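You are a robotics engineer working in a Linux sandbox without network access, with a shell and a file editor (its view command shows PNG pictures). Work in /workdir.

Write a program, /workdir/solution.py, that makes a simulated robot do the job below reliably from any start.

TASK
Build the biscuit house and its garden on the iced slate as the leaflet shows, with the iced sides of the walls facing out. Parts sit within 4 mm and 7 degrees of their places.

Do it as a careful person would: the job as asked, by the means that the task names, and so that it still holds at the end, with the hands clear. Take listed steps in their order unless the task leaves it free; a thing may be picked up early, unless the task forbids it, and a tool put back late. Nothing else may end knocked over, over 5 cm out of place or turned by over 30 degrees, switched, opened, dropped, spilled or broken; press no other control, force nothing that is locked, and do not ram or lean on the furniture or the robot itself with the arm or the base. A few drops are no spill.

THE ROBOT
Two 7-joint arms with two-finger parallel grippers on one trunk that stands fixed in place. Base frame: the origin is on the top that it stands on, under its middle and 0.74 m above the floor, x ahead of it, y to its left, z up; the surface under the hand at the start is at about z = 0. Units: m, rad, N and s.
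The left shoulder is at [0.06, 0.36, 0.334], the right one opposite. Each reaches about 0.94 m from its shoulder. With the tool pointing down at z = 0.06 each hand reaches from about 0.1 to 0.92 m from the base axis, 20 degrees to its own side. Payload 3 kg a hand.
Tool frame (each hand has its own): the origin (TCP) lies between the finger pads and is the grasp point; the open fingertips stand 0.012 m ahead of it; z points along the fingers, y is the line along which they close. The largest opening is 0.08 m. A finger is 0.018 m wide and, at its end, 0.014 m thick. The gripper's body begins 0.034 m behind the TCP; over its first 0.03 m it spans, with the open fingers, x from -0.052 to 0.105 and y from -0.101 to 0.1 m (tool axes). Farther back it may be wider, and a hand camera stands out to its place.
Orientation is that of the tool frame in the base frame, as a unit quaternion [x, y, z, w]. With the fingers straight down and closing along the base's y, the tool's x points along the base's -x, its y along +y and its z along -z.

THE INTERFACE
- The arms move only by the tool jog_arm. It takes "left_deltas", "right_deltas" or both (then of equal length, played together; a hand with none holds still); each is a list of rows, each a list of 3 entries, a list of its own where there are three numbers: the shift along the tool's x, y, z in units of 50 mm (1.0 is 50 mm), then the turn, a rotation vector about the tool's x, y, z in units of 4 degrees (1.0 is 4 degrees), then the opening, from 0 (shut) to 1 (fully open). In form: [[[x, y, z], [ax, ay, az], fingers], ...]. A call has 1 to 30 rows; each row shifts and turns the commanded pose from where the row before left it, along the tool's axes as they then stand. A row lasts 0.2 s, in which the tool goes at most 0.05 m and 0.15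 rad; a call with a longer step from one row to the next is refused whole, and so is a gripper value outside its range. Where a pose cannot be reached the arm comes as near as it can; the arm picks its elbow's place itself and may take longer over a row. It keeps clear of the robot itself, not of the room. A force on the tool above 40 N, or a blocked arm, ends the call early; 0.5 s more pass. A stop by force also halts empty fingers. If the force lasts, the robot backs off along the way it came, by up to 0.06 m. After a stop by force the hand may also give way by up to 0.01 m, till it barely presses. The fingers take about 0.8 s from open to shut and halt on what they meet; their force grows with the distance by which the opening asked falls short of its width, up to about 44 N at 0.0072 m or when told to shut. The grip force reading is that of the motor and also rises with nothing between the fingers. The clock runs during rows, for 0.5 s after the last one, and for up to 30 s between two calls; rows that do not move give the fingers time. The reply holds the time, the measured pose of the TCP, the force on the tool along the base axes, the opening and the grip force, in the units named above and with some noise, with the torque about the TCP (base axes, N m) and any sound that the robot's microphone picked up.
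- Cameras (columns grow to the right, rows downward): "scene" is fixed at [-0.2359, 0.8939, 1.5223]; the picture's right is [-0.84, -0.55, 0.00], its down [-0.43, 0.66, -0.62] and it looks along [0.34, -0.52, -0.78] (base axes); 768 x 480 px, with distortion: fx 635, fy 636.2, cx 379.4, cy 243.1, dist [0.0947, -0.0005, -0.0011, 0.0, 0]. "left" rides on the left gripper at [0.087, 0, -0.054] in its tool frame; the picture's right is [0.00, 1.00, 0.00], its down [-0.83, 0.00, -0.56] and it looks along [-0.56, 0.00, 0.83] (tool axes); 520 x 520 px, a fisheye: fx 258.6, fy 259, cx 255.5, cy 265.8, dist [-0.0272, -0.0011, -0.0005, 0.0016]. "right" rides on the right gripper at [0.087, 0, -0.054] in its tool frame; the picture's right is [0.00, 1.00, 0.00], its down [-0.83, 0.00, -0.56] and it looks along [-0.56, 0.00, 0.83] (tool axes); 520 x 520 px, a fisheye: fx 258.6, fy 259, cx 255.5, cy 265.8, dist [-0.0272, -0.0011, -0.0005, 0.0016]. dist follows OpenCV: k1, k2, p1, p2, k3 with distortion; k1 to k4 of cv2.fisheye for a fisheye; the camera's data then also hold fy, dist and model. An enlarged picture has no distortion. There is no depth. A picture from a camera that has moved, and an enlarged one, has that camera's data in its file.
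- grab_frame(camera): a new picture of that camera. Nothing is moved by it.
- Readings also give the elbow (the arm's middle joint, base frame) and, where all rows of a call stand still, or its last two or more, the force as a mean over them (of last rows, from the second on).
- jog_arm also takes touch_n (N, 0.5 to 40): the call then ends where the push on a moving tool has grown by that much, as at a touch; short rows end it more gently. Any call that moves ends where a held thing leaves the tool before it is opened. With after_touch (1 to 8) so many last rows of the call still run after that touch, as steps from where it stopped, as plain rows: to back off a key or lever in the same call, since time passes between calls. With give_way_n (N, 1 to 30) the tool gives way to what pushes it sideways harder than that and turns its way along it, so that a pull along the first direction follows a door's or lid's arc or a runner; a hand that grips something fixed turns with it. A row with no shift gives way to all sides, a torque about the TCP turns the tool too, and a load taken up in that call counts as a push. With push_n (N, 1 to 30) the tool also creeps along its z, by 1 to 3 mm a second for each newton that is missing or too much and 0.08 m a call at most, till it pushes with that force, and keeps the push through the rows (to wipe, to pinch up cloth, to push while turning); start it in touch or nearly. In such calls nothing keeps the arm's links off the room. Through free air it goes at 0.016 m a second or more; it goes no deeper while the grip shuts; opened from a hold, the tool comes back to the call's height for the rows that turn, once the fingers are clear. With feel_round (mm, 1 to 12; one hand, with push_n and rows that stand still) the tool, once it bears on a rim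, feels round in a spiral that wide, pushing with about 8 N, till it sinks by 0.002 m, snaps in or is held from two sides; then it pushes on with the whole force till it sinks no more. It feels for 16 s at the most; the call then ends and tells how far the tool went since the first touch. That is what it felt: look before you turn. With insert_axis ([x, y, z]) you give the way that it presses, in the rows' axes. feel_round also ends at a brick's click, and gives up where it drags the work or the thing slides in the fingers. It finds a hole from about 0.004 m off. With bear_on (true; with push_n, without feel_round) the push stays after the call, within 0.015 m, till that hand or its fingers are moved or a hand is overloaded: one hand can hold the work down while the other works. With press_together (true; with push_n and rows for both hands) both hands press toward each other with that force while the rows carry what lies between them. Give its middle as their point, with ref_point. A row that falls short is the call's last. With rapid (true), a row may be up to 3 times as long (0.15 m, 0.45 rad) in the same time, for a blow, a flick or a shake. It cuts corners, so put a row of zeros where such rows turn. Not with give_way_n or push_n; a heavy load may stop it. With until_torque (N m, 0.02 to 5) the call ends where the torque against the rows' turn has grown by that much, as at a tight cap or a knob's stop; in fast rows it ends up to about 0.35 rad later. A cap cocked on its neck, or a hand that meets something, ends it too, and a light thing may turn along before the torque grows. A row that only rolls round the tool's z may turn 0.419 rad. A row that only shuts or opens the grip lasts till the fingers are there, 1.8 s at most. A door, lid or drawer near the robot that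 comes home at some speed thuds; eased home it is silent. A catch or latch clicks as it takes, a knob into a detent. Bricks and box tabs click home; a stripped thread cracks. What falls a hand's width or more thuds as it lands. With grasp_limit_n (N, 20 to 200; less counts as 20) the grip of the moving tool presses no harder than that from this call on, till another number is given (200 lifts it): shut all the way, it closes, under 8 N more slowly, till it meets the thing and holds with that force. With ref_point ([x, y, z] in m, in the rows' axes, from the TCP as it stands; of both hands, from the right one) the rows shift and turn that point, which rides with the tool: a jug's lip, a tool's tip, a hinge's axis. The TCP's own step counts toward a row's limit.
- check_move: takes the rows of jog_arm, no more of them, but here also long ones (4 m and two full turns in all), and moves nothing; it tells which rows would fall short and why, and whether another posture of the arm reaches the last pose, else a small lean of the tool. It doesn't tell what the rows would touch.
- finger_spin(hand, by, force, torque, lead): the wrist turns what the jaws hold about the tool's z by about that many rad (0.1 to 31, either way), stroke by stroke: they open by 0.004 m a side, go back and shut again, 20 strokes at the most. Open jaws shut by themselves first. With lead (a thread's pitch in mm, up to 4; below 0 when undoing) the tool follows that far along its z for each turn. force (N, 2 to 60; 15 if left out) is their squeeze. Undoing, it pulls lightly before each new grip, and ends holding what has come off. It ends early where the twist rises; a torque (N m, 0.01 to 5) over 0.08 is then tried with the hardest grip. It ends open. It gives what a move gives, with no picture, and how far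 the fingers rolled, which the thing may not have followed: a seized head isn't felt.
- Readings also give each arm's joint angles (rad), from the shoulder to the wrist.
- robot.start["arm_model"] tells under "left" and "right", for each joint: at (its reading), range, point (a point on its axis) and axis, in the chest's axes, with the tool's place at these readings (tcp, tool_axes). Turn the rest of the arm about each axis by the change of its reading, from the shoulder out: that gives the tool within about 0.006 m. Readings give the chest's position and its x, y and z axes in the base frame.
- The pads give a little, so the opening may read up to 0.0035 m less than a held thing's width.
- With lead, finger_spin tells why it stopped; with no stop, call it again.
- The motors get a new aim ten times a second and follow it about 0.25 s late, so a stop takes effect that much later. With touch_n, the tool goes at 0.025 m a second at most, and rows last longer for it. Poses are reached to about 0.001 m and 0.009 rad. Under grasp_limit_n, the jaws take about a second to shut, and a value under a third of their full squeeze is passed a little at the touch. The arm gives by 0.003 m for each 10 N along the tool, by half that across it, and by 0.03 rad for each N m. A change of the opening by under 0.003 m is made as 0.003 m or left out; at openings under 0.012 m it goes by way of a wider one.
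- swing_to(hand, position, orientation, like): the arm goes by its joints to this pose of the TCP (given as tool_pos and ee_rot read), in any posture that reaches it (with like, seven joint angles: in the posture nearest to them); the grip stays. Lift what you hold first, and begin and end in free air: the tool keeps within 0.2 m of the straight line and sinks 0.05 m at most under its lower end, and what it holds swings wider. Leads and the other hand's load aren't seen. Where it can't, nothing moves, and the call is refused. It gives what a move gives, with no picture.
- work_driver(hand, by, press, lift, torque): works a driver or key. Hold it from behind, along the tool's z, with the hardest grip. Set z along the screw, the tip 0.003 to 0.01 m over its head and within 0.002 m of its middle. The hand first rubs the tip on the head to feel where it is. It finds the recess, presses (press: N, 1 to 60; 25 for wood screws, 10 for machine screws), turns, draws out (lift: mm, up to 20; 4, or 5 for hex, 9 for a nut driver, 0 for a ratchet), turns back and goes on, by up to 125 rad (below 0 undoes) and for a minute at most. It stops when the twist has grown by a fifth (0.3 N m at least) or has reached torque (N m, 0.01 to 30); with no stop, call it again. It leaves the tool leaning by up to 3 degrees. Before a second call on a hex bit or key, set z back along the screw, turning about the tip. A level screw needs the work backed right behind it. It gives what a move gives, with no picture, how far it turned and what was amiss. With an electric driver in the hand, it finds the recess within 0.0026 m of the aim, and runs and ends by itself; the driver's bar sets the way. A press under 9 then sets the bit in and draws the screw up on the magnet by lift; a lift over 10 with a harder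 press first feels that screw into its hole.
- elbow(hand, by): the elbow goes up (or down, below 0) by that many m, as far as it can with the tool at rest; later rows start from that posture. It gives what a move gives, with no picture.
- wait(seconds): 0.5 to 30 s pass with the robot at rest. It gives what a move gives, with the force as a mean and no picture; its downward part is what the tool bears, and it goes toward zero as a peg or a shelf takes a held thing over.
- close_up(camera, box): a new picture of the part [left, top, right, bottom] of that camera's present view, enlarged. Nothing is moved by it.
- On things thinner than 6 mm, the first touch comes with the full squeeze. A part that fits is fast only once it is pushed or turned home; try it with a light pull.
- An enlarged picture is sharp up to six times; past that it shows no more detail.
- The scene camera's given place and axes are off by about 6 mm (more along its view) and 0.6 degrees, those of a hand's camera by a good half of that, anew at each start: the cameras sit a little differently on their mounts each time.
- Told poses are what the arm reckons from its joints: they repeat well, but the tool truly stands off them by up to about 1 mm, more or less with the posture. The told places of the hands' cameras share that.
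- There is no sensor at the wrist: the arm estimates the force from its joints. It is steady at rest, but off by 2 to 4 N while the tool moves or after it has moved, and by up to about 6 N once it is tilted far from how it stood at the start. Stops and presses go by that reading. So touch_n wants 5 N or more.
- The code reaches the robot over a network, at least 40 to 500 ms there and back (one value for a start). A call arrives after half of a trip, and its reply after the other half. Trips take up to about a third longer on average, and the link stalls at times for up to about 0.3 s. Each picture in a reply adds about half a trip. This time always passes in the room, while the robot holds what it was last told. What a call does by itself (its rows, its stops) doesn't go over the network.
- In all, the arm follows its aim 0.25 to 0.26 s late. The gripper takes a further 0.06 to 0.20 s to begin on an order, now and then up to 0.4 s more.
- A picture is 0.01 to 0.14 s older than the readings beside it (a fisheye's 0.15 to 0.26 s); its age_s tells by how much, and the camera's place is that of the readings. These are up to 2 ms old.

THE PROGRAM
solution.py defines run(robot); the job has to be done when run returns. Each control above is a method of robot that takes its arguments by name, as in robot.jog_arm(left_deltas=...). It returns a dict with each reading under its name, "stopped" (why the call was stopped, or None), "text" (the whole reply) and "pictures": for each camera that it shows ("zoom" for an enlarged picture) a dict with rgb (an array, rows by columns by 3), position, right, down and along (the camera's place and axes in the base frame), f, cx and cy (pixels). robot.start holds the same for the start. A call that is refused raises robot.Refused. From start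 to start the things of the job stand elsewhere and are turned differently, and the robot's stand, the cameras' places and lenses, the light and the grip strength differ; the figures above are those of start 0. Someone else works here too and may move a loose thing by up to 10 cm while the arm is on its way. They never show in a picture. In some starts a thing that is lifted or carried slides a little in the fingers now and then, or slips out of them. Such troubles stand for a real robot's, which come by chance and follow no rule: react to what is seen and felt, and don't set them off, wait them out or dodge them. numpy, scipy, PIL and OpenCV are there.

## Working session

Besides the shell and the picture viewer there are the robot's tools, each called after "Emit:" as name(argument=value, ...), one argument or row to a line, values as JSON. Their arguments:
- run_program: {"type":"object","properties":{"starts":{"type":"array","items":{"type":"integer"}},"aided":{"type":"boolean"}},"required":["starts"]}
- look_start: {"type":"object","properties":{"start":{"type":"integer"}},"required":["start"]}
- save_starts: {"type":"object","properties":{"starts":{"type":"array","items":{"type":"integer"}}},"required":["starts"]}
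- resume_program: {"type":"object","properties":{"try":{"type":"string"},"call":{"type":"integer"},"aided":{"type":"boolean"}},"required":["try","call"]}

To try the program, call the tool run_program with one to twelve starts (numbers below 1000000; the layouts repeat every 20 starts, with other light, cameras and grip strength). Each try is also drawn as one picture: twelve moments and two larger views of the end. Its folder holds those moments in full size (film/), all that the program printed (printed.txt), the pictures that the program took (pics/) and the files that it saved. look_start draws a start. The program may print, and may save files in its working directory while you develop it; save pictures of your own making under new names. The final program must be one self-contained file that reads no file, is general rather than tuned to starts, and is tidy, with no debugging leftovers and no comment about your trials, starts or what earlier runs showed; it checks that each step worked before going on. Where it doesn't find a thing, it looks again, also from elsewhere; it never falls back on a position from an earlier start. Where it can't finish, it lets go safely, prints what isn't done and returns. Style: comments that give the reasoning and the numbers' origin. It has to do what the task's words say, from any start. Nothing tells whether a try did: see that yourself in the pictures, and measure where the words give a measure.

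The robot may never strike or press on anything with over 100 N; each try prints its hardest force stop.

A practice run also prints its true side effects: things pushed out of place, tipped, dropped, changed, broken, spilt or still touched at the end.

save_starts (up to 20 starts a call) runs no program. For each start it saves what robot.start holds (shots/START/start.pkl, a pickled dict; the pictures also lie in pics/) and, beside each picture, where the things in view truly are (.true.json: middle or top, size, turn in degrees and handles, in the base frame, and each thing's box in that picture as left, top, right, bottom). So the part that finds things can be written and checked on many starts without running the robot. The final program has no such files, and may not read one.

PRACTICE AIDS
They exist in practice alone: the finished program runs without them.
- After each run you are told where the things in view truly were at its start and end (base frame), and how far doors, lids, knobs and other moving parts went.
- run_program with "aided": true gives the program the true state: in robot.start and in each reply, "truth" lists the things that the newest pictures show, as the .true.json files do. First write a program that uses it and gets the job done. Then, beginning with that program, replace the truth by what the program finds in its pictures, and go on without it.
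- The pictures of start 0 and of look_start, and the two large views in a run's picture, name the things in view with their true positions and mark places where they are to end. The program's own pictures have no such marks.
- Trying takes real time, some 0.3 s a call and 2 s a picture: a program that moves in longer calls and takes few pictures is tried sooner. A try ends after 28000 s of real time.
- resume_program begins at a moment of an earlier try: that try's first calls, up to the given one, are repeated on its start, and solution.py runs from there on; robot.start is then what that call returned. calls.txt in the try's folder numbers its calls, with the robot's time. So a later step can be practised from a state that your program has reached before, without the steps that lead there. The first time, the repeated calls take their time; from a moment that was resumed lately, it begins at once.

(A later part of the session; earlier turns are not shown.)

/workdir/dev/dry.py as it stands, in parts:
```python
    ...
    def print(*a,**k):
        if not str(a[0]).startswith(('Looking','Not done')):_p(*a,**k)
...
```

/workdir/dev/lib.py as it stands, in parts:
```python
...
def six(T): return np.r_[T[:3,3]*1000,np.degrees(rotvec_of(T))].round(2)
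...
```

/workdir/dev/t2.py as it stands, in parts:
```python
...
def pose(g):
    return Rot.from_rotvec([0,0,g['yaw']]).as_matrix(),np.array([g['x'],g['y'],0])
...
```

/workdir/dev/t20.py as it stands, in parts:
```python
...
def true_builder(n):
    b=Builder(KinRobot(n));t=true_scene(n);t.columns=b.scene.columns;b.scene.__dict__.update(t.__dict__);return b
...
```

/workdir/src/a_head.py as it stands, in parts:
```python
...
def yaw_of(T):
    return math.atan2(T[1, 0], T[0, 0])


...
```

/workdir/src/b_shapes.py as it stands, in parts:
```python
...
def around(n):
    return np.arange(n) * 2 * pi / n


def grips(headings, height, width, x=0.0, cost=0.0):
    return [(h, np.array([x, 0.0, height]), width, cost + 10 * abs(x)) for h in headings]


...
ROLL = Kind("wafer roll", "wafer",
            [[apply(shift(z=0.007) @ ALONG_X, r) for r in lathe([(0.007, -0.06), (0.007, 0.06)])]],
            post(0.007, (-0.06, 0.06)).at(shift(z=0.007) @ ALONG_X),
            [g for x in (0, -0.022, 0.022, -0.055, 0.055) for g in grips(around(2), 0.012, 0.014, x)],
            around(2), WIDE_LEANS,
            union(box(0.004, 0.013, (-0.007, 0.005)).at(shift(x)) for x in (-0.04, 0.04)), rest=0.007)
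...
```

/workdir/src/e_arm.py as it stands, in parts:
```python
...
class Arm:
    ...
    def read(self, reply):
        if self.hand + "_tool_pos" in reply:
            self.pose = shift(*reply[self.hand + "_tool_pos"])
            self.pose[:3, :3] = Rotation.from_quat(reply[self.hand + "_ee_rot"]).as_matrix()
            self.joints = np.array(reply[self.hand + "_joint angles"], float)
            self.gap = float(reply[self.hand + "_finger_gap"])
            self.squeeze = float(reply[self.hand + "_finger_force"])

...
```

```bash
cd /workdir; export OMP_NUM_THREADS=1; cat dev/t20.py | head -30; cat src/c_kin.py; cat > /tmp/a.py <<'E'
__name__='x';exec(open('/workdir/dev/t20.py').read())
seen=set()
for n in map(int,sys.argv[1:]):
    b=true_builder(n);s=b.scene
    for pl in b.places[:6]:
        p=next(p for p in s.parts if p.kind is pl.kind and not p.place);p.pose=s.slate@pl.pose;p.place=pl;pl.part=p
    part=next(p for p in s.parts if p.kind is ROLL);out=[]
    for xs in ((0,),(-.012,.012),(-.024,.024),(-.055,.055)):
        ROLL.grips=[g for x in xs for g in grips(around(2),.012,.014,x)];ROLL.leans=np.radians(range(-50,60,10))
        plan=b.plan(part,b.places[6].way)
        out.append(plan and '%s %.1f %s'%(plan.arm.hand[0],plan.cost,six(plan.grasp)[[0,3,4,5]].round()))
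    print(n,part.pose[:2,3].round(3),round(math.degrees(yaw_of(s.slate))),*out,flush=True)
E
python /tmp/a.py 0 1 2 3 4 5 6 7 8 9 > /tmp/o1 & python /tmp/a.py 10 11 12 13 14 15 16 17 18 19 > /tmp/o2; wait; cat /tmp/o1 /tmp/o2 | sed -E 's/ +/ /g;s/\. / /g'
```

```text
exec(open('/workdir/dev/lib.py').read())
def true_builder(n):
    b=Builder(KinRobot(n));t=true_scene(n);t.columns=b.scene.columns;b.scene.__dict__.update(t.__dict__);return b
def breakdown(b,P,p,way):
    sc=b.scene;S=sc.solids(without=p)+sc.columns;a=P.arm;F=b.scene.solids()+MAST
    tk=[backed_off(p.pose@P.grasp,d) for d in(APPROACH,.025,0)];end=a.kinematics.forward(P.putting[-1])[0][0]
    sp=min((turn(x*Z) for x in p.kind.turns),key=lambda s:apart(sc.slate@way[-1]@s@P.grasp,end)[1]);pu=[sc.slate@w@sp@P.grasp for w in way]
    g=[c for G,w,c in grasps(p) if np.allclose(G,P.grasp)][0]
    return 'g%.1f c%.1f,%.1f k%.1f,%.1f'%(g,crowding(tk[1:],P.width+2*FINGER_ROOM,S,p.solids),crowding([backed_off(pu[-1],.025)]+pu[1:],P.width+2*RELEASE_ROOM,S),column(a,tk[::2],F)[0],column(a,[pu[0],pu[-1]],F)[0])
if __name__=='__main__':
  for n in map(int,sys.argv[1:]):
    b=true_builder(n);sc=b.scene;o=[];t0=time.time()
    for pl in b.places:
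            c=[p for p in sc.parts if p.kind is pl.kind and not p.place]
            if not c:continue
            P,p=min([(b.plan(p,pl.way),p) for p in c],key=lambda q:q[0].cost if q[0] else 99)
            lean=P and np.degrees(np.arctan2(P.grasp[2,0],-P.grasp[2,2]))
            o.append(pl.kind.name[:6]+(' %s %.1f/%.0f (%s)'%(P.arm.hand[0],P.cost,lean,breakdown(b,P,p,pl.way)) if P else ' NONE!!! %s'%p.pose[:3,3].round(3))) if not P or P.cost>2.5 else 0
            p.pose=sc.slate@pl.pose;p.place=pl
    print(n,round(time.time()-t0),'; '.join(o),flush=True)

# ---------------------------------------------------------------- the arms' kinematics

# Link vectors with all joints at zero, from robot.start["arm_model"]; the left arm counts its
# joints 1, 3, 5 and 7 the other way round.
UPPER_ARM, FOREARM, WRIST = np.array([[0.0825, 0, 0.316], [-0.0825, 0, 0.384], [-0.088, 0, 0.207]])
SENSE = {"left": np.array([-1, 1, -1, 1, -1, 1, -1.0]), "right": np.ones(7)}
# Spheres round the links: (frame, x, y, z, radius). Frames: 0 base, 1 shoulder, 2 upper arm,
# 3 elbow, 4 forearm (from the wrist), 5 wrist.
LINK_SPHERES = np.array([
    (0, 0, 0, -0.28, 0.085), (0, -0.07, 0, -0.28, 0.08), (0, 0, 0, -0.18, 0.065), (0, 0, 0, -0.09, 0.072),
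    (1, 0, 0.07, 0, 0.06), (1, 0, -0.07, 0, 0.06),
    (2, 0, 0, 0.09, 0.07), (2, 0, 0, 0.17, 0.063), (2, 0.02, 0, 0.25, 0.065),
    (3, 0, 0.055, 0, 0.058), (3, 0, -0.055, 0, 0.058),
    (4, 0, 0, -0.29, 0.062), (4, 0, 0, -0.21, 0.062), (4, 0, 0.035, -0.11, 0.06), (4, 0, -0.035, -0.11, 0.06),
    (4, 0, 0.07, 0, 0.055), (4, 0, -0.07, 0, 0.055),
    (5, 0, 0, 0, 0.056), (5, -0.088, 0, -0.02, 0.052), (5, -0.088, 0, 0.05, 0.048)])
RADII = LINK_SPHERES[:, 4]
TRUNK_LINKS, FOREARM_LINKS, WRIST_LINKS, MOVING_LINKS = slice(0, 9), slice(11, 13), slice(15, 20), slice(4, 20)
# The robot's camera mast between the arms, from pictures: its foot, a plate, its pole and its head.
MAST = union([post(0.05, (0, 0.09)), box((-0.105, 0.07), 0.024, (0.088, 0.104)), post(0.03, (0, 0.9)),
              box(0.12, 0.12, (0.82, 1.1))])


def spin(axis, angles):
    """A rotation matrix about this axis for each angle."""
    cross = np.cross(np.eye(3), axis)
    angles = np.reshape(angles, (-1, 1, 1))
    return np.eye(3) + np.sin(angles) * cross + (1 - np.cos(angles)) * (cross @ cross)


class Kinematics:
    def __init__(self, hand, start):
        model = start["arm_model"][hand]
        self.sense = SENSE[hand]
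        self.low, self.high = np.transpose(model["range"])
        self.shoulder = np.add(model["point"][0], start["chest position"])

    def frames(self, joints):
        """For one posture in each row: the links' frames as (turn, origin), then the tool's."""
        q = (np.atleast_2d(joints) * self.sense).T
        R1 = spin(Z, q[0])
        R3 = R1 @ spin(Y, q[1]) @ spin(Z, q[2])
        R4 = R3 @ spin(Y, q[3])
        R5 = R4 @ spin(Z, q[4])
        R6 = R5 @ spin(Y, q[5])
        elbow = self.shoulder + R3 @ UPPER_ARM
        wrist = elbow + R4 @ FOREARM
        return [(spin(Z, 0 * q[0]), self.shoulder), (R1, self.shoulder), (R3, self.shoulder),
                (R3, elbow), (R5, wrist), (R6, wrist), (R6 @ spin(Z, q[6]), wrist + R6 @ WRIST)]

    def forward(self, joints):
        """Tool poses and the centres of the link spheres, for one posture in each row."""
        *links, (turns, origins) = self.frames(joints)
        tools = np.tile(np.eye(4), (len(turns), 1, 1))
        tools[:, :3, :3], tools[:, :3, 3] = turns, origins
        return tools, np.stack([links[int(s[0])][0] @ s[1:4] + links[int(s[0])][1] for s in LINK_SPHERES], 1)

    def follow(self, starts, poses):
        """The postures every 0.06 m on straight moves through these poses, one row for each start
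        that gets through well clear of the joints' stops."""
        chains = starts[:, None]
        for start, end in zip(poses, poses[1:]):
            length, angle = apart(start, end)
            for share in np.linspace(0, 1, int(max(length / 0.06, angle / 0.3)) + 2)[1:]:
                joints, arrived = self.reach(chains[:, -1], blend(start, end, share))
                chains = np.concatenate([chains, joints[:, None]], 1)[arrived & (self.slack(joints) > 0.07)]
        return chains

    def reach(self, joints, T):
        """Takes these postures to a pose nearby with the least motion of the joints, as the robot's
        own moves do; also tells which of them arrive."""
        for _ in range(5):
            frames = self.frames(joints)
            R, tcp = frames[-1]
            error = np.c_[T[:3, 3] - tcp, np.cross(R, T[:3, :3], axis=-2).sum(2) / 2]
            if (np.abs(error) < 0.001).all():
                break
            # The joints turn about z and y of their frames by turns.
            axes = np.stack([frame[0][:, :, 2 - i % 2] for i, frame in enumerate(frames)], 1) * self.sense[:, None]
            rates = np.dstack([np.cross(axes, np.stack([tcp - frame[1] for frame in frames], 1)), axes])
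            step = (rates @ np.linalg.solve(np.swapaxes(rates, 1, 2) @ rates + 1e-5 * np.eye(6), error[..., None]))[..., 0]
            joints = joints + step / np.maximum(1, norm(step, axis=1, keepdims=True) / 0.25)
        return joints, np.abs(error).max(1) < 0.001

    def postures(self, T, steps=140):
        """All postures that reach T. With joint 7 sampled, the other six follow in closed form:
        the wrist's distance gives joint 4, its direction in the hand 5 and 6, the rest 1 to 3."""
        q7 = np.linspace(self.low[6], self.high[6], steps) * self.sense[6]
        R6 = T[:3, :3] @ spin(Z, -q7)
        wrist = T[:3, 3] - R6 @ WRIST - self.shoulder
        cosine = ((wrist ** 2).sum(1) - UPPER_ARM @ UPPER_ARM - FOREARM @ FOREARM) \
            / (2 * norm(UPPER_ARM) * norm(FOREARM))
        q4 = np.arccos(np.clip(cosine, -1, 1)) + math.atan2(UPPER_ARM[0], UPPER_ARM[2]) \
            - math.atan2(FOREARM[0], FOREARM[2])
        in_forearm = -(UPPER_ARM @ spin(Y, q4) + FOREARM)
        in_hand = -np.einsum("ni,nij->nj", wrist, R6)
        sine = -in_hand[:, 1] / in_forearm[:, 0]
        solvable = (np.abs(cosine) < 1) & (np.abs(sine) < 1)
        first = np.arcsin(np.clip(sine, -1, 1))
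        found = []
        for q5 in (first, np.copysign(pi, first) - first):
            q6 = np.arctan2(in_forearm[:, 0] * np.cos(q5), in_forearm[:, 2]) \
                - np.arctan2(in_hand[:, 0], in_hand[:, 2])
            q6 = (q6 + pi / 2) % (2 * pi) - pi / 2
            R3 = R6 @ spin(Y, -q6) @ spin(Z, -q5) @ spin(Y, -q4)
            for s in (1, -1):
                found.append(np.stack([np.arctan2(s * R3[:, 1, 2], s * R3[:, 0, 2]),
                                       s * np.arccos(np.clip(R3[:, 2, 2], -1, 1)),
                                       np.arctan2(s * R3[:, 2, 1], -s * R3[:, 2, 0]),
                                       q4, q5, q6, q7], 1)[solvable])
        found = np.concatenate(found) * self.sense
        return found[self.slack(found) > 0]

    def slack(self, joints):
        """How far each posture is from the nearest joint stop."""
        return np.minimum(joints - self.low, self.high - joints).min(-1)

    def self_clearance(self, tools, spheres):
        """How far hand and wrist stay from the same arm's column, upper arm and forearm."""
        skin = COARSE_BODY_SKIN @ np.swapaxes(tools[:, :3, :3], 1, 2) + tools[:, None, :3, 3]
        return np.min([gap_between(skin, 0.0, spheres[:, TRUNK_LINKS], RADII[TRUNK_LINKS]),
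                       gap_between(skin, 0.0, spheres[:, FOREARM_LINKS], RADII[FOREARM_LINKS]),
                       gap_between(spheres[:, WRIST_LINKS], RADII[WRIST_LINKS, None],
                                   spheres[:, TRUNK_LINKS], RADII[TRUNK_LINKS])], 0)


def gap_between(a, radii_a, b, radii_b):
    """The least gap between two sets of spheres, for each posture."""
    square = (a ** 2).sum(-1)[..., None] + (b ** 2).sum(-1)[..., None, :] - 2 * a @ np.swapaxes(b, -1, -2)
    return (np.sqrt(np.maximum(square, 0)) - radii_a - radii_b).min((-1, -2))

0 [0.259 0.295] -84 None None None r 3.6 [-56 0 160 0.]
1 [0.259 0.295] -100 None l 5.2 [-14 169 -0 62.] l 3.2 [-26 169 -0 62.] l 2.1 [-57 169 -0 62.]
2 [0.259 0.295] 95 None None None r 3.1 [-56 0 160 0.]
3 [0.256 0.394] -92 None None None l 2.4 [ 57 0 -140 -0.]
4 [0.254 0.397] -23 None None None l 2.5 [ 57 0 -140 -0.]
5 [0.259 0.295] 91 None l 3.8 [-14 169 -0 62.] l 3.5 [-26 169 -0 62.] r 4.0 [-56 179 -0 16.]
6 [0.259 0.395] -92 None None None None
7 [0.259 0.395] -28 None None None l 2.8 [ 58 -0 -130 -0.]
8 [0.259 0.395] -100 None None None l 2.5 [ 58 -0 -130 -0.]
9 [0.259 0.395] 175 None None None l 2.6 [ 58 -0 -130 -0.]
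10 [0.259 0.395] -22 None None None l 3.0 [ 58 -0 -130 -0.]
11 [0.259 0.295] 145 None l 4.4 [-14 169 -0 62.] None r 3.1 [-56 0 160 0.]
12 [0.251 0.273] 178 l 4.2 [ -2 169 -0 62.] l 4.2 [-14 169 -0 62.] r 3.3 [-25 177 -0 31.] r 3.5 [-56 179 -0 16.]
13 [0.259 0.395] 1 None None None None
14 [0.259 0.395] -11 None None None l 4.2 [ 57 -0 -140 -0.]
15 [0.259 0.339] -14 None None None None
16 [0.259 0.395] 12 None None None l 2.5 [ 58 -0 -130 -0.]
17 [0.209 0.295] -168 None None None l 3.0 [-58 163 -0 76.]
18 [0.259 0.395] -100 None None None l 2.5 [ 58 -0 -130 -0.]
19 [0.256 0.381] 9 None None None None
```

```bash
cd /workdir; for f in runs/01[4-9]_start*/log.txt runs/02[013]_start*/log.txt; do awk -v f=$f '/ PLAN | STAGE | MEND /{p=$3" "$4; n++} / grip /{g=$1} /SLIP at/{sub(/other.*/,""); print substr(f,6,11), n, p, "after", $1-g, "calls:", $4,$5,$6,$7,$8} /left the tool/&&!/SLIP/{print substr(f,6,11), n, p, "LEFT after",$1-g}' $f; done; echo; for f in runs/01[4-9]_start*/log.txt runs/02[013]_start*/log.txt; do echo -n "$(echo $f | cut -c6-16):$(grep -c ' grip ' $f) "; done
```

```text
014_start2/ 1 round window LEFT after 8
014_start2/ 1 round window LEFT after 8
015_start10 2 door gable after 2 calls: jog_arm right [396.0 401.2 178.5
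015_start4/ 5 roof left after 2 calls: jog_arm left [419.3 -164.4 152.2
016_start13 7 roof [0.0041 after 14 calls: jog_arm left [299.4 81.9 101.9
016_start2/ 4 wall left after 2 calls: jog_arm left [393.1 174.2 176.7
016_start4/ 5 wall right after 2 calls: jog_arm right [386.1 273.4 241.0
018_start30 2 door gable after 4 calls: swing_to right [218.0 51.4 239.8
019_start43 1 roll left LEFT after 91
019_start44 1 roll left LEFT after 84
019_start45 8 meringue tip LEFT after 51
019_start47 1 roll left LEFT after 81
019_start47 1 roll left LEFT after 96
021_start49 7 wafer roll LEFT after 53
021_start51 7 wafer roll LEFT after 50
021_start55 2 door gable after 2 calls: jog_arm right [395.2 341.0 199.1
021_start55 9 wafer roll LEFT after 24
021_start55 9 wafer roll after 1 calls: jog_arm left [258.2 280.6 55.6
021_start55 12 wafer roll after 2 calls: jog_arm left [256.9 280.8 240.0
021_start59 8 wafer roll LEFT after 20
021_start60 6 roof right after 2 calls: jog_arm right [420.0 -262.4 206.8
021_start65 14 meringue tip LEFT after 35
021_start65 14 meringue tip after 1 calls: jog_arm right [421.3 -465.6 45.5
023_start63 1 round window after 2 calls: jog_arm left [457.9 392.9 211.5
023_start68 9 chocolate stick after 3 calls: swing_to right [441.2 -158.4 241.8
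023_start74 6 roof right after 2 calls: jog_arm right [421.6 -164.9 225.2
023_start74 12 medium star after 3 calls: swing_to left [393.5 -12.9 245.2

014_start10:3 014_start16:1 014_start18:1 014_start2/:5 014_start4/:2 014_start6/:4 015_start10:7 015_start16:3 015_start18:6 015_start2/:5 015_start4/:7 015_start6/:6 016_start10:6 016_start13:7 016_start16:6 016_start2/:4 016_start3/:6 016_start4/:7 016_start5/:6 016_start6/:6 017_start6/:0 018_start20:8 018_start23:10 018_start24:9 018_start26:11 018_start27:8 018_start30:2 018_start33:12 018_start36:8 019_start40:7 019_start41:10 019_start42:10 019_start43:10 019_start44:8 019_start45:9 019_start46:0 019_start47:7 020_start44:0 020_start47:0 021_start48:9 021_start49:11 021_start51:10 021_start52:12 021_start54:9 021_start55:12 021_start58:11 021_start59:17 021_start60:12 021_start65:16 023_start61:10 023_start63:8 023_start66:7 023_start67:17 023_start68:8 023_start70:16 023_start71:18 023_start72:16 023_start74:19 023_start77:14 
```

```bash
cd /workdir; wc -l src/*.py; cat src/a_head.py src/b_shapes.py
```

```text
   103 src/a_head.py
   332 src/b_shapes.py
   132 src/c_kin.py
   142 src/d_view.py
   155 src/e_arm.py
   212 src/f_slate.py
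   345 src/g_parts.py
   184 src/h_paths.py
   171 src/i_grasps.py
   284 src/j_looking.py
   380 src/k_building.py
  2440 total
"""Builds the biscuit house and its garden on the iced slate, in the leaflet's order.

The hand cameras are first calibrated on the slate. Every part is then found by its colour,
measured by fitting its outline, taken with a grasp that suits both its rack and its place,
measured again in the fingers together with the slate, and lowered under a force guard.
Lengths are in m, angles in rad, poses are 4x4 matrices in the base frame.
"""
import functools
import heapq
import itertools
import math
from math import pi, radians

import cv2
import numpy as np
from numpy.linalg import inv, norm
from scipy.ndimage import maximum_filter1d
from scipy.optimize import least_squares
from scipy.spatial.transform import Rotation

HANDS = ("left", "right")
OTHER = {"left": "right", "right": "left"}
X, Y, Z = np.eye(3)


class Trouble(Exception):
    """A step did not work; the caller looks again and retries, or gives the part up."""


def note(*words):
    pass


keep = show = note


# ---------------------------------------------------------------- poses

def shift(x=0.0, y=0.0, z=0.0):
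    T = np.eye(4)
    T[:3, 3] = x, y, z
    return T


def turn(rotvec):
    T = np.eye(4)
    T[:3, :3] = Rotation.from_rotvec(rotvec).as_matrix()
    return T


def planar(x, y, z, yaw=0.0):
    return shift(x, y, z) @ turn(yaw * Z)


def raised(pose, height):
    return shift(z=height) @ pose


def apply(T, points):
    return np.asarray(points, float) @ T[:3, :3].T + T[:3, 3]


def rotvec_of(T):
    return Rotation.from_matrix(T[:3, :3]).as_rotvec()


def yaw_of(T):
    return math.atan2(T[1, 0], T[0, 0])


def unit(v):
    return v / (norm(v, axis=-1, keepdims=True) + 1e-12)


def level(heading):
    return np.array([math.cos(heading), math.sin(heading), 0.0])


def tool_down(heading, lean=0.0):
    """Fingers down, the camera looking along `heading`; a lean above 0 tips the wrist that way."""
    return turn(heading * Z) @ turn((pi + lean) * Y)


def nudge(six):
    """The pose for a shift (first three numbers) and a rotation vector (last three)."""
    return shift(*six[:3]) @ turn(six[3:])


def blend(A, B, share):
    """The pose that lies so far on the straight way from A to B."""
    T = A @ turn(share * rotvec_of(inv(A) @ B))
    T[:3, 3] += share * (B[:3, 3] - A[:3, 3])
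    return T


def apart(A, B):
    """Distance and angle between two poses."""
    return norm(A[:3, 3] - B[:3, 3]), norm(rotvec_of(inv(A) @ B))


def is_within(errors, limits):
    return all(error < limit for error, limit in zip(errors, limits))


# ---------------------------------------------------------------- solids, for clearance and sight

class Solids:
    """Boxes and upright cylinders: a pose, half sizes and a flag for round ones each."""

    def __init__(self, poses=(), halves=(), rounds=()):
        self.poses = np.reshape(poses, (-1, 4, 4))
        self.halves = np.reshape(halves, (-1, 3))
        self.rounds = np.array(rounds, bool)

    def __add__(self, other):
        return Solids(np.r_[self.poses, other.poses], np.r_[self.halves, other.halves],
                      np.r_[self.rounds, other.rounds])

    def at(self, T):
        return Solids(T @ self.poses, self.halves, self.rounds)

    def grown(self, by):
        return Solids(self.poses, self.halves + by, self.rounds)

    def only(self, keep):
        return Solids(self.poses[keep], self.halves[keep], self.rounds[keep])

    def near(self, point, reach):
        return self.only(self.distances(point[None])[:, 0] < reach)

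    def beyond(self, point, reach):
        return self.only(self.distances(point[None])[:, 0] >= reach)

    def above(self, height):
        """The solids that reach higher than this."""
        return self.only(self.poses[:, 2, 3] + (np.abs(self.poses[:, 2, :3]) * self.halves).sum(1) > height)

    def _local(self, points):
        return (points - self.poses[:, None, :3, 3]) @ self.poses[:, :3, :3]

    def distances(self, points):
        """Signed distance of every point (columns) from every solid (rows)."""
        local = np.abs(self._local(points))
        local[self.rounds, :, 0] = np.hypot(local[self.rounds, :, 0], local[self.rounds, :, 1])
        local[self.rounds, :, 1] = 0
        over = local - self.halves[:, None]
        x, y, z = over[..., 0], over[..., 1], over[..., 2]
        out = np.sqrt(np.maximum(x, 0) ** 2 + np.maximum(y, 0) ** 2 + np.maximum(z, 0) ** 2)
        return out + np.minimum(np.maximum(np.maximum(x, y), z), 0)

    def distance(self, points):
        flat = np.reshape(points, (-1, 3))
        return self.distances(flat).min(0, initial=1.0).reshape(np.shape(points)[:-1])

    def hide(self, eye, points, grow=0.001):
        """Which points are hidden from the eye (slab test; the last 2 mm of a ray don't count)."""
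        start = self._local(eye[None])
        step = self._local(points - 0.002 * unit(points - eye)) - start + 1e-12
        half = self.halves[:, None] + grow
        a, b = (-half - start) / step, (half - start) / step
        enter, leave = np.minimum(a, b).max(2), np.maximum(a, b).min(2)
        return ((enter < leave) & (enter < 1) & (leave > 0)).any(0)

    def skin(self, spacing):
        """Points all over the solids' faces."""
        out = []
        for T, half, is_round in zip(self.poses, self.halves, self.rounds):
            axes = [np.linspace(-1, 1, int(2 * h / spacing) + 2) for h in half]
            grid = np.stack(np.meshgrid(*axes), -1).reshape(-1, 3)
            grid = grid[np.abs(grid).max(1) > 0.999]
            if is_round:
                grid[:, :2] /= np.maximum(norm(grid[:, :2], axis=1, keepdims=True), 1)
            out.append(apply(T, grid * half))
        return np.concatenate(out)


def box(x, y, z, is_round=False):
    """A box from its ranges; a single number r stands for -r to r."""
    spans = np.array([(-s, s) if np.isscalar(s) else sorted(s) for s in (x, y, z)], float)
    return Solids([shift(*spans.mean(1))], [np.diff(spans)[:, 0] / 2], [is_round])


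def post(radius, z):
    return box(radius, radius, z, True)


def union(solids):
    return sum(solids, Solids())


# The hand in its tool frame, measured on one hand with the other's camera. It lies within the
# robot's data (body from 0.034 behind the TCP, x -0.052 to 0.105, y +-0.101).
PALM = box(0.024, 0.101, (-0.034, -0.055)) + box(0.031, 0.102, (-0.055, -0.100))
HAND_BODY = union([
    PALM,
    box((-0.053, -0.024), 0.019, (-0.042, -0.084)),                             # box on its back
    box((0.074, 0.110), 0.016, (-0.046, -0.084)),                               # camera
    box((0.030, 0.075), 0.010, (-0.066, -0.100)),                               # camera stalk
    box(0.046, 0.095, (-0.100, -0.150))])                                       # flange
PAD_MIDDLE, PAD_END = 0.0035, 0.012     # the pads run from -0.005 to 0.012 along the tool
MAX_GAP = 0.08


def fingers(gap):
    """Both fingers: a pad 16 mm thick, then a shank that slants outwards."""
    steps = [(0.009, 0.0, 0.016, (-0.005, PAD_END)), (0.010, 0.008, 0.022, (-0.014, -0.005)),
             (0.011, 0.011, 0.027, (-0.034, -0.014))]
    return union(box(x, (side * (gap / 2 + a), side * (gap / 2 + b)), z)
                 for side in (1, -1) for x, a, b, z in steps)


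@functools.cache
def finger_skin(gap, spacing=0.004):
    return fingers(gap).skin(spacing)


BODY_SKIN = HAND_BODY.skin(0.009)
COARSE_BODY_SKIN = HAND_BODY.skin(0.035)


# ---------------------------------------------------------------- the parts

class Mesh:
    """Lofts (stacks of anticlockwise rings) with points along their edges, to predict outlines."""

    def __init__(self, lofts, spacing=0.002):
        self.faces = []
        for rings in map(np.array, lofts):
            self.faces += [rings[0][::-1], rings[-1]]
            for low, high in zip(rings, rings[1:]):
                self.faces += [np.array([low[i - 1], low[i], high[i], high[i - 1]])
                               for i in range(len(low))]
        edges = {}
        for face in self.faces:
            normal = unit(np.cross(face, np.roll(face, -1, 0)).sum(0))
            for a, b in zip(face, np.roll(face, -1, 0)):
                edges.setdefault(tuple(sorted([tuple(a), tuple(b)])), []).append(normal)
        rows = []
        for (a, b), normals in edges.items():
            a, b = np.array(a), np.array(b)
            n = max(1, round(norm(b - a) / spacing))
            rows += [[a + (b - a) * (i + 0.5) / n, unit(b - a), *normals] for i in range(n)]
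        self.points, self.tangents, self.normals_a, self.normals_b = np.swapaxes(rows, 0, 1)


def lathe(profile, section=(1.0,) * 24):
    """Rings for (radius, height) pairs; `section` scales the radius round the circle."""
    angles = np.arange(len(section)) * 2 * pi / len(section)
    ring = np.c_[np.cos(angles) * section, np.sin(angles) * section, 0 * angles]
    return [r * ring + z * Z for r, z in profile]


def slab(right_half, thickness):
    """An upright biscuit from the right half of its outline (x, z)."""
    outline = list(right_half) + [(-x, z) for x, z in reversed(right_half) if x > 0]
    return [[(x, y, z) for x, z in outline] for y in (thickness / 2, -thickness / 2)]


class Kind:
    """What is known of one sort of part. Its frame has the origin under its middle and z up;
    the icing of a wall or gable is on its -y side.

    grips: (heading, point between the pads, width there, cost). turns: the angles about its z that
    leave it looking the same. leans: those of the tool, in degrees, that suit it. rack: what holds
    it on its board, so high above that as `rest` says; a part without one may lie about anywhere.
    """

    def __init__(self, name, colours, lofts, solids, grips, turns, leans, rack=None, rest=0.0):
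        self.name, self.colours, self.mesh, self.solids = name, colours, Mesh(lofts), solids
        self.grips, self.turns, self.leans = grips, turns, np.radians(leans)
        self.is_loose, self.is_round = rack is None, len(turns) > 6
        self.is_fragile = name in ("wafer roll", "meringue tip")
        self.rack, self.rest = rack or Solids(), rest
        self.skin = solids.skin(0.012)
        self.middle = (self.mesh.points.max(0) + self.mesh.points.min(0)) / 2
        self.radius = norm(self.mesh.points - self.middle, axis=1).max()
        # It is looked for near its top, where neighbours hide least of it.
        self.slice = 0.008 if self.is_loose else 0.8 * self.mesh.points[:, 2].max()


def around(n):
    return np.arange(n) * 2 * pi / n


def grips(headings, height, width, x=0.0, cost=0.0):
    return [(h, np.array([x, 0.0, height]), width, cost + 10 * abs(x)) for h in headings]


def rails(half_length):
    return box(half_length, 0.009, (0, 0.008))


# All sizes below were read off close-ups from several sides, to about 0.3 mm.
ROOF_PITCH = radians(35)
GABLE_OUTLINE = [(0.050, 0), (0.050, 0.036), (0.065, 0.0445), (0.0695, 0.051), (0.0655, 0.0545),
                 (0.0605, 0.048), (0.003, 0.088)]
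GABLE_SOLIDS = union([box(0.050, 0.003, (0, 0.055)), box(0.0695, 0.003, (0.040, 0.0545))] + [
    box((0, side * 0.069), 0.003, (-0.030, 0)).at(shift(z=0.089) @ turn(side * ROOF_PITCH * Y))
    for side in (1, -1)])
FENCE_OUTLINE = [(0.025, 0)] + [(0.025 - 0.00625 * i, 0.032 if i % 2 else 0.027) for i in range(5)]
STAR_SECTION = (1.0, 0.925, 0.832, 0.795, 0.832, 0.925) * 6     # every 10 degrees, a point on +x
STAR_THICKNESS = 0.011
ALONG_X = turn(pi / 2 * Y)
WIDE_LEANS, SMALL_LEANS = range(-30, 60, 10), range(-30, 40, 10)


def gable(name):
    return Kind(name, "biscuit", [slab(GABLE_OUTLINE, 0.006)], GABLE_SOLIDS,
                grips(around(2), 0.078, 0.006), [0.0], SMALL_LEANS, rails(0.03))


def star(name, radius):
    # It is best taken across two valleys, where flat pads centre it; else it may turn in the grip.
    askew = [a for i, a in enumerate(around(24)) if i % 4]
    return Kind(name, "green", [lathe([(radius, 0), (radius, STAR_THICKNESS)], STAR_SECTION)],
                post(0.92 * radius, (0, STAR_THICKNESS)),
                grips(around(6), 0.0105, 1.73 * radius) + grips(askew, 0.0105, 1.97 * radius, cost=2.0),
                around(6), WIDE_LEANS)


DOOR_GABLE, WINDOW_GABLE = gable("door gable"), gable("round window gable")
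WALL = Kind("wall", "biscuit", [slab([(0.046, 0), (0.046, 0.052)], 0.006)], box(0.046, 0.003, (0, 0.052)),
            [g for x in (0, -0.015, 0.015) for g in grips(around(2), 0.046, 0.006, x)], [0.0], SMALL_LEANS,
            rails(0.03))
ROOF = Kind("roof", "chocolate",
            [[[(0.035, -0.065, z), (0.035, 0.065, z), (-0.035, 0.065, z), (-0.035, -0.065, z)]
              for z in (0, 0.006)]],
            box(0.035, 0.065, (0, 0.006)) + post(0.009, (0.006, 0.026)),
            grips(around(8), 0.017, 0.018), around(2), (-30, -15, 0, 15, 30),
            box(0.035, 0.065, (-0.008, 0)), rest=0.008)
# Points and tangents of the four scalloped lines of icing on a roof, which show better than its edges.
ROOF_PIPING = np.swapaxes([[(side * (x + 0.004 * math.sin(a % pi)), 0.02 * a / pi, 0.0065),
                            unit(np.array([side * 0.004 * math.cos(a % pi), 0.02 / pi, 0]))]
                           for side in (1, -1) for x in (0.016, 0.028) for a in np.arange(-23.5, 24) * pi / 8], 0, 1)
ROLL = Kind("wafer roll", "wafer",
            [[apply(shift(z=0.007) @ ALONG_X, r) for r in lathe([(0.007, -0.06), (0.007, 0.06)])]],
            post(0.007, (-0.06, 0.06)).at(shift(z=0.007) @ ALONG_X),
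            [g for x in (0, -0.022, 0.022, -0.055, 0.055) for g in grips(around(2), 0.012, 0.014, x)],
            around(2), WIDE_LEANS,
            union(box(0.004, 0.013, (-0.007, 0.005)).at(shift(x)) for x in (-0.04, 0.04)), rest=0.007)
STICK = Kind("chocolate stick", "chocolate", [lathe([(0.004, 0), (0.004, 0.071), (0.003, 0.072)])],
             post(0.004, (0, 0.072)), grips(around(12), 0.058, 0.008), around(12), SMALL_LEANS,
             post(0.011, (0, 0.015)))
STARS = [star("large star", 0.0285), star("medium star", 0.02375), star("small star", 0.019),
         star("tiny star", 0.01425)]
TIP = Kind("meringue tip", "meringue", [lathe([(0.0104, 0), (0.0104, 0.0165), (0.001, 0.033)])],
           post(0.010, (0, 0.020)) + post(0.006, (0.020, 0.033)),
           # Beside a board's edge the fingers may have to take it higher up, where they hold less of it.
           [g for height, cost in ((0.0105, 0.0), (0.015, 0.7), (0.020, 2.5)) for between in (0, 1)
            for g in grips(around(16) + between * pi / 16, height, 0.020, cost=cost + 0.3 * between)],
           around(16), WIDE_LEANS)
SNOWMAN = Kind("snowman", "sugar red chocolate",
               [lathe([(0.0135, 0), (0.0135, 0.018), (0.011, 0.023), (0.010, 0.026), (0.010, 0.0365),
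                       (0.0078, 0.040), (0.007, 0.0401), (0.006, 0.048)])],
               post(0.0135, (0, 0.024)) + post(0.010, (0.024, 0.040)) + post(0.007, (0.040, 0.048)),
               grips(around(12), 0.035, 0.020), around(12), WIDE_LEANS)
# A fence is taken by its ends, askew where room is short: across its faces the palm would meet the roof.
FENCE = Kind("fence", "wafer", [slab(FENCE_OUTLINE, 0.006)], box(0.025, 0.003, (0, 0.032)),
             [g for a in np.radians([0, -10, 10, -20, 20]) for height in (0.0235, 0.028)
              for g in grips(around(2) + pi / 2 + a, height, 0.050, cost=5 * abs(a) + 100 * (height - 0.0235))],
             around(2), range(-30, 35, 5), rails(0.018))

# The slate's frame: origin under its middle, x along its long side, the fences on its -y side.
SLATE_HALF, SLATE_TOP = (0.130, 0.100), 0.012
ICING_HALF, ICING_TOP = (0.1253, 0.0954), 0.015
SEAT = 0.016        # the floor of the grooves and sockets
HOUSE, FLOOR_HALF, RAIL_TOP = (-0.042, 0.026), (0.0429, 0.0465), 0.025
SOCKET, SOCKET_TOP, SOCKET_BORE = (0.090, 0.030), 0.028, 0.0042
RING, RING_TOP, RING_BORE = (0.085, -0.062), 0.021, 0.0142
FENCE_SLOTS, FENCE_SLOT_HALF, FENCE_RAIL_TOP = [(-0.088, -0.080), (0.004, -0.080)], (0.0253, 0.0032), 0.023
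SLATE_SOLIDS = union([box(*SLATE_HALF, (0, ICING_TOP)),
                      box(0.056, 0.059, (ICING_TOP, RAIL_TOP)).at(shift(*HOUSE)),
                      post(0.011, (ICING_TOP, SOCKET_TOP)).at(shift(*SOCKET)),
                      post(0.019, (ICING_TOP, RING_TOP)).at(shift(*RING))]
                     + [box(0.031, 0.009, (ICING_TOP, FENCE_RAIL_TOP)).at(shift(*s)) for s in FENCE_SLOTS])
BOARD_HALF, BOARD_TOP = (0.140, 0.130), 0.010


HOVER = 0.012       # a held part is measured so far above the mouth of its place
STICK_TOP = SEAT + 0.072


class Place:
    """Where a part belongs on the slate, and its way there: it is measured at the first pose,
    lined up 3 mm over the mouth, which lies `depth` above its seat, and let go `drop` above that."""

    def __init__(self, kind, pose, depth, drop=0.0):
        self.kind, self.pose = kind, pose
        self.part, self.is_done = None, False       # what sits there, and whether it sits well enough
        self.way = [raised(pose, height) for height in (depth + HOVER, depth + 0.003, drop)]
        self.is_slot = abs(pose[2, 3] - SEAT) < 1e-6
        self.is_in_tree = math.dist(pose[:2, 3], SOCKET) < 1e-6
        self.failures = []      # the arms and grasps with which it could not be filled
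        self.mendings = self.drags = 0


def wall_place(house, side):
    # A wall has only 0.5 mm of play between the gables, whose edges are 60 mm high there. So it
    # goes down between them askew, which leaves 3 mm, and is straightened over its groove.
    place = Place(WALL, house @ planar(side * 0.0466, 0, 0, side * pi / 2), RAIL_TOP - SEAT)
    askew = house @ planar(side * 0.028, 0, 0, side * pi / 2 + radians(23))
    place.way[:1] = [raised(askew, 0.095), raised(askew, 0.020)]
    return place


def roof_place(house, side):
    # A roof's lower edge rests in the corner of the gables' hooks, which are 8 mm high. It comes
    # down 3 mm uphill of them, and is let go 1 mm from them and 1 mm above the gables.
    slope = house @ shift(side * 0.0605, 0, 0.048) @ turn(side * ROOF_PITCH * Y)
    place = Place(ROOF, slope @ shift(-side * 0.035), 0)
    place.way = [place.pose @ shift(-side * uphill, 0, above)
                 for uphill, above in ((0.003, 0.018), (0.003, 0.004), (0.001, 0.001))]
    return place


def tree_place(kind, tier):
    # The palm, 48 mm above a held star's underside, must stay 4 mm over the stick's top:
    # the lowest stars slide down the rest by themselves.
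    seat = SOCKET_TOP + tier * STAR_THICKNESS
    return Place(kind, shift(*SOCKET, seat), STICK_TOP - seat, max(0.0007, STICK_TOP - 0.044 - seat))


def leaflet():
    """The places in the order of the leaflet's steps 2 to 10 (step 1 is the slate itself)."""
    house, groove = shift(*HOUSE, SEAT), RAIL_TOP - SEAT
    return [[Place(WINDOW_GABLE, house @ planar(0, 0.0501, 0, pi), groove),
             Place(DOOR_GABLE, house @ planar(0, -0.0501, 0), groove)],
            [wall_place(house, side) for side in (1, -1)],
            [roof_place(house, side) for side in (1, -1)],
            # The roll lies in the notch between the roofs; the fingertips must stay above them.
            [Place(ROLL, house @ planar(0, 0, 0.0888, pi / 2), 0.005, 0.0025)],
            [Place(STICK, shift(*SOCKET, SEAT), SOCKET_TOP - SEAT)],
            *([tree_place(kind, tier)] for tier, kind in enumerate(STARS + [TIP])),
            [Place(FENCE, shift(*slot, SEAT), FENCE_RAIL_TOP - SEAT) for slot in FENCE_SLOTS]
            + [Place(SNOWMAN, shift(*RING, SEAT), RING_TOP - SEAT)]]
```

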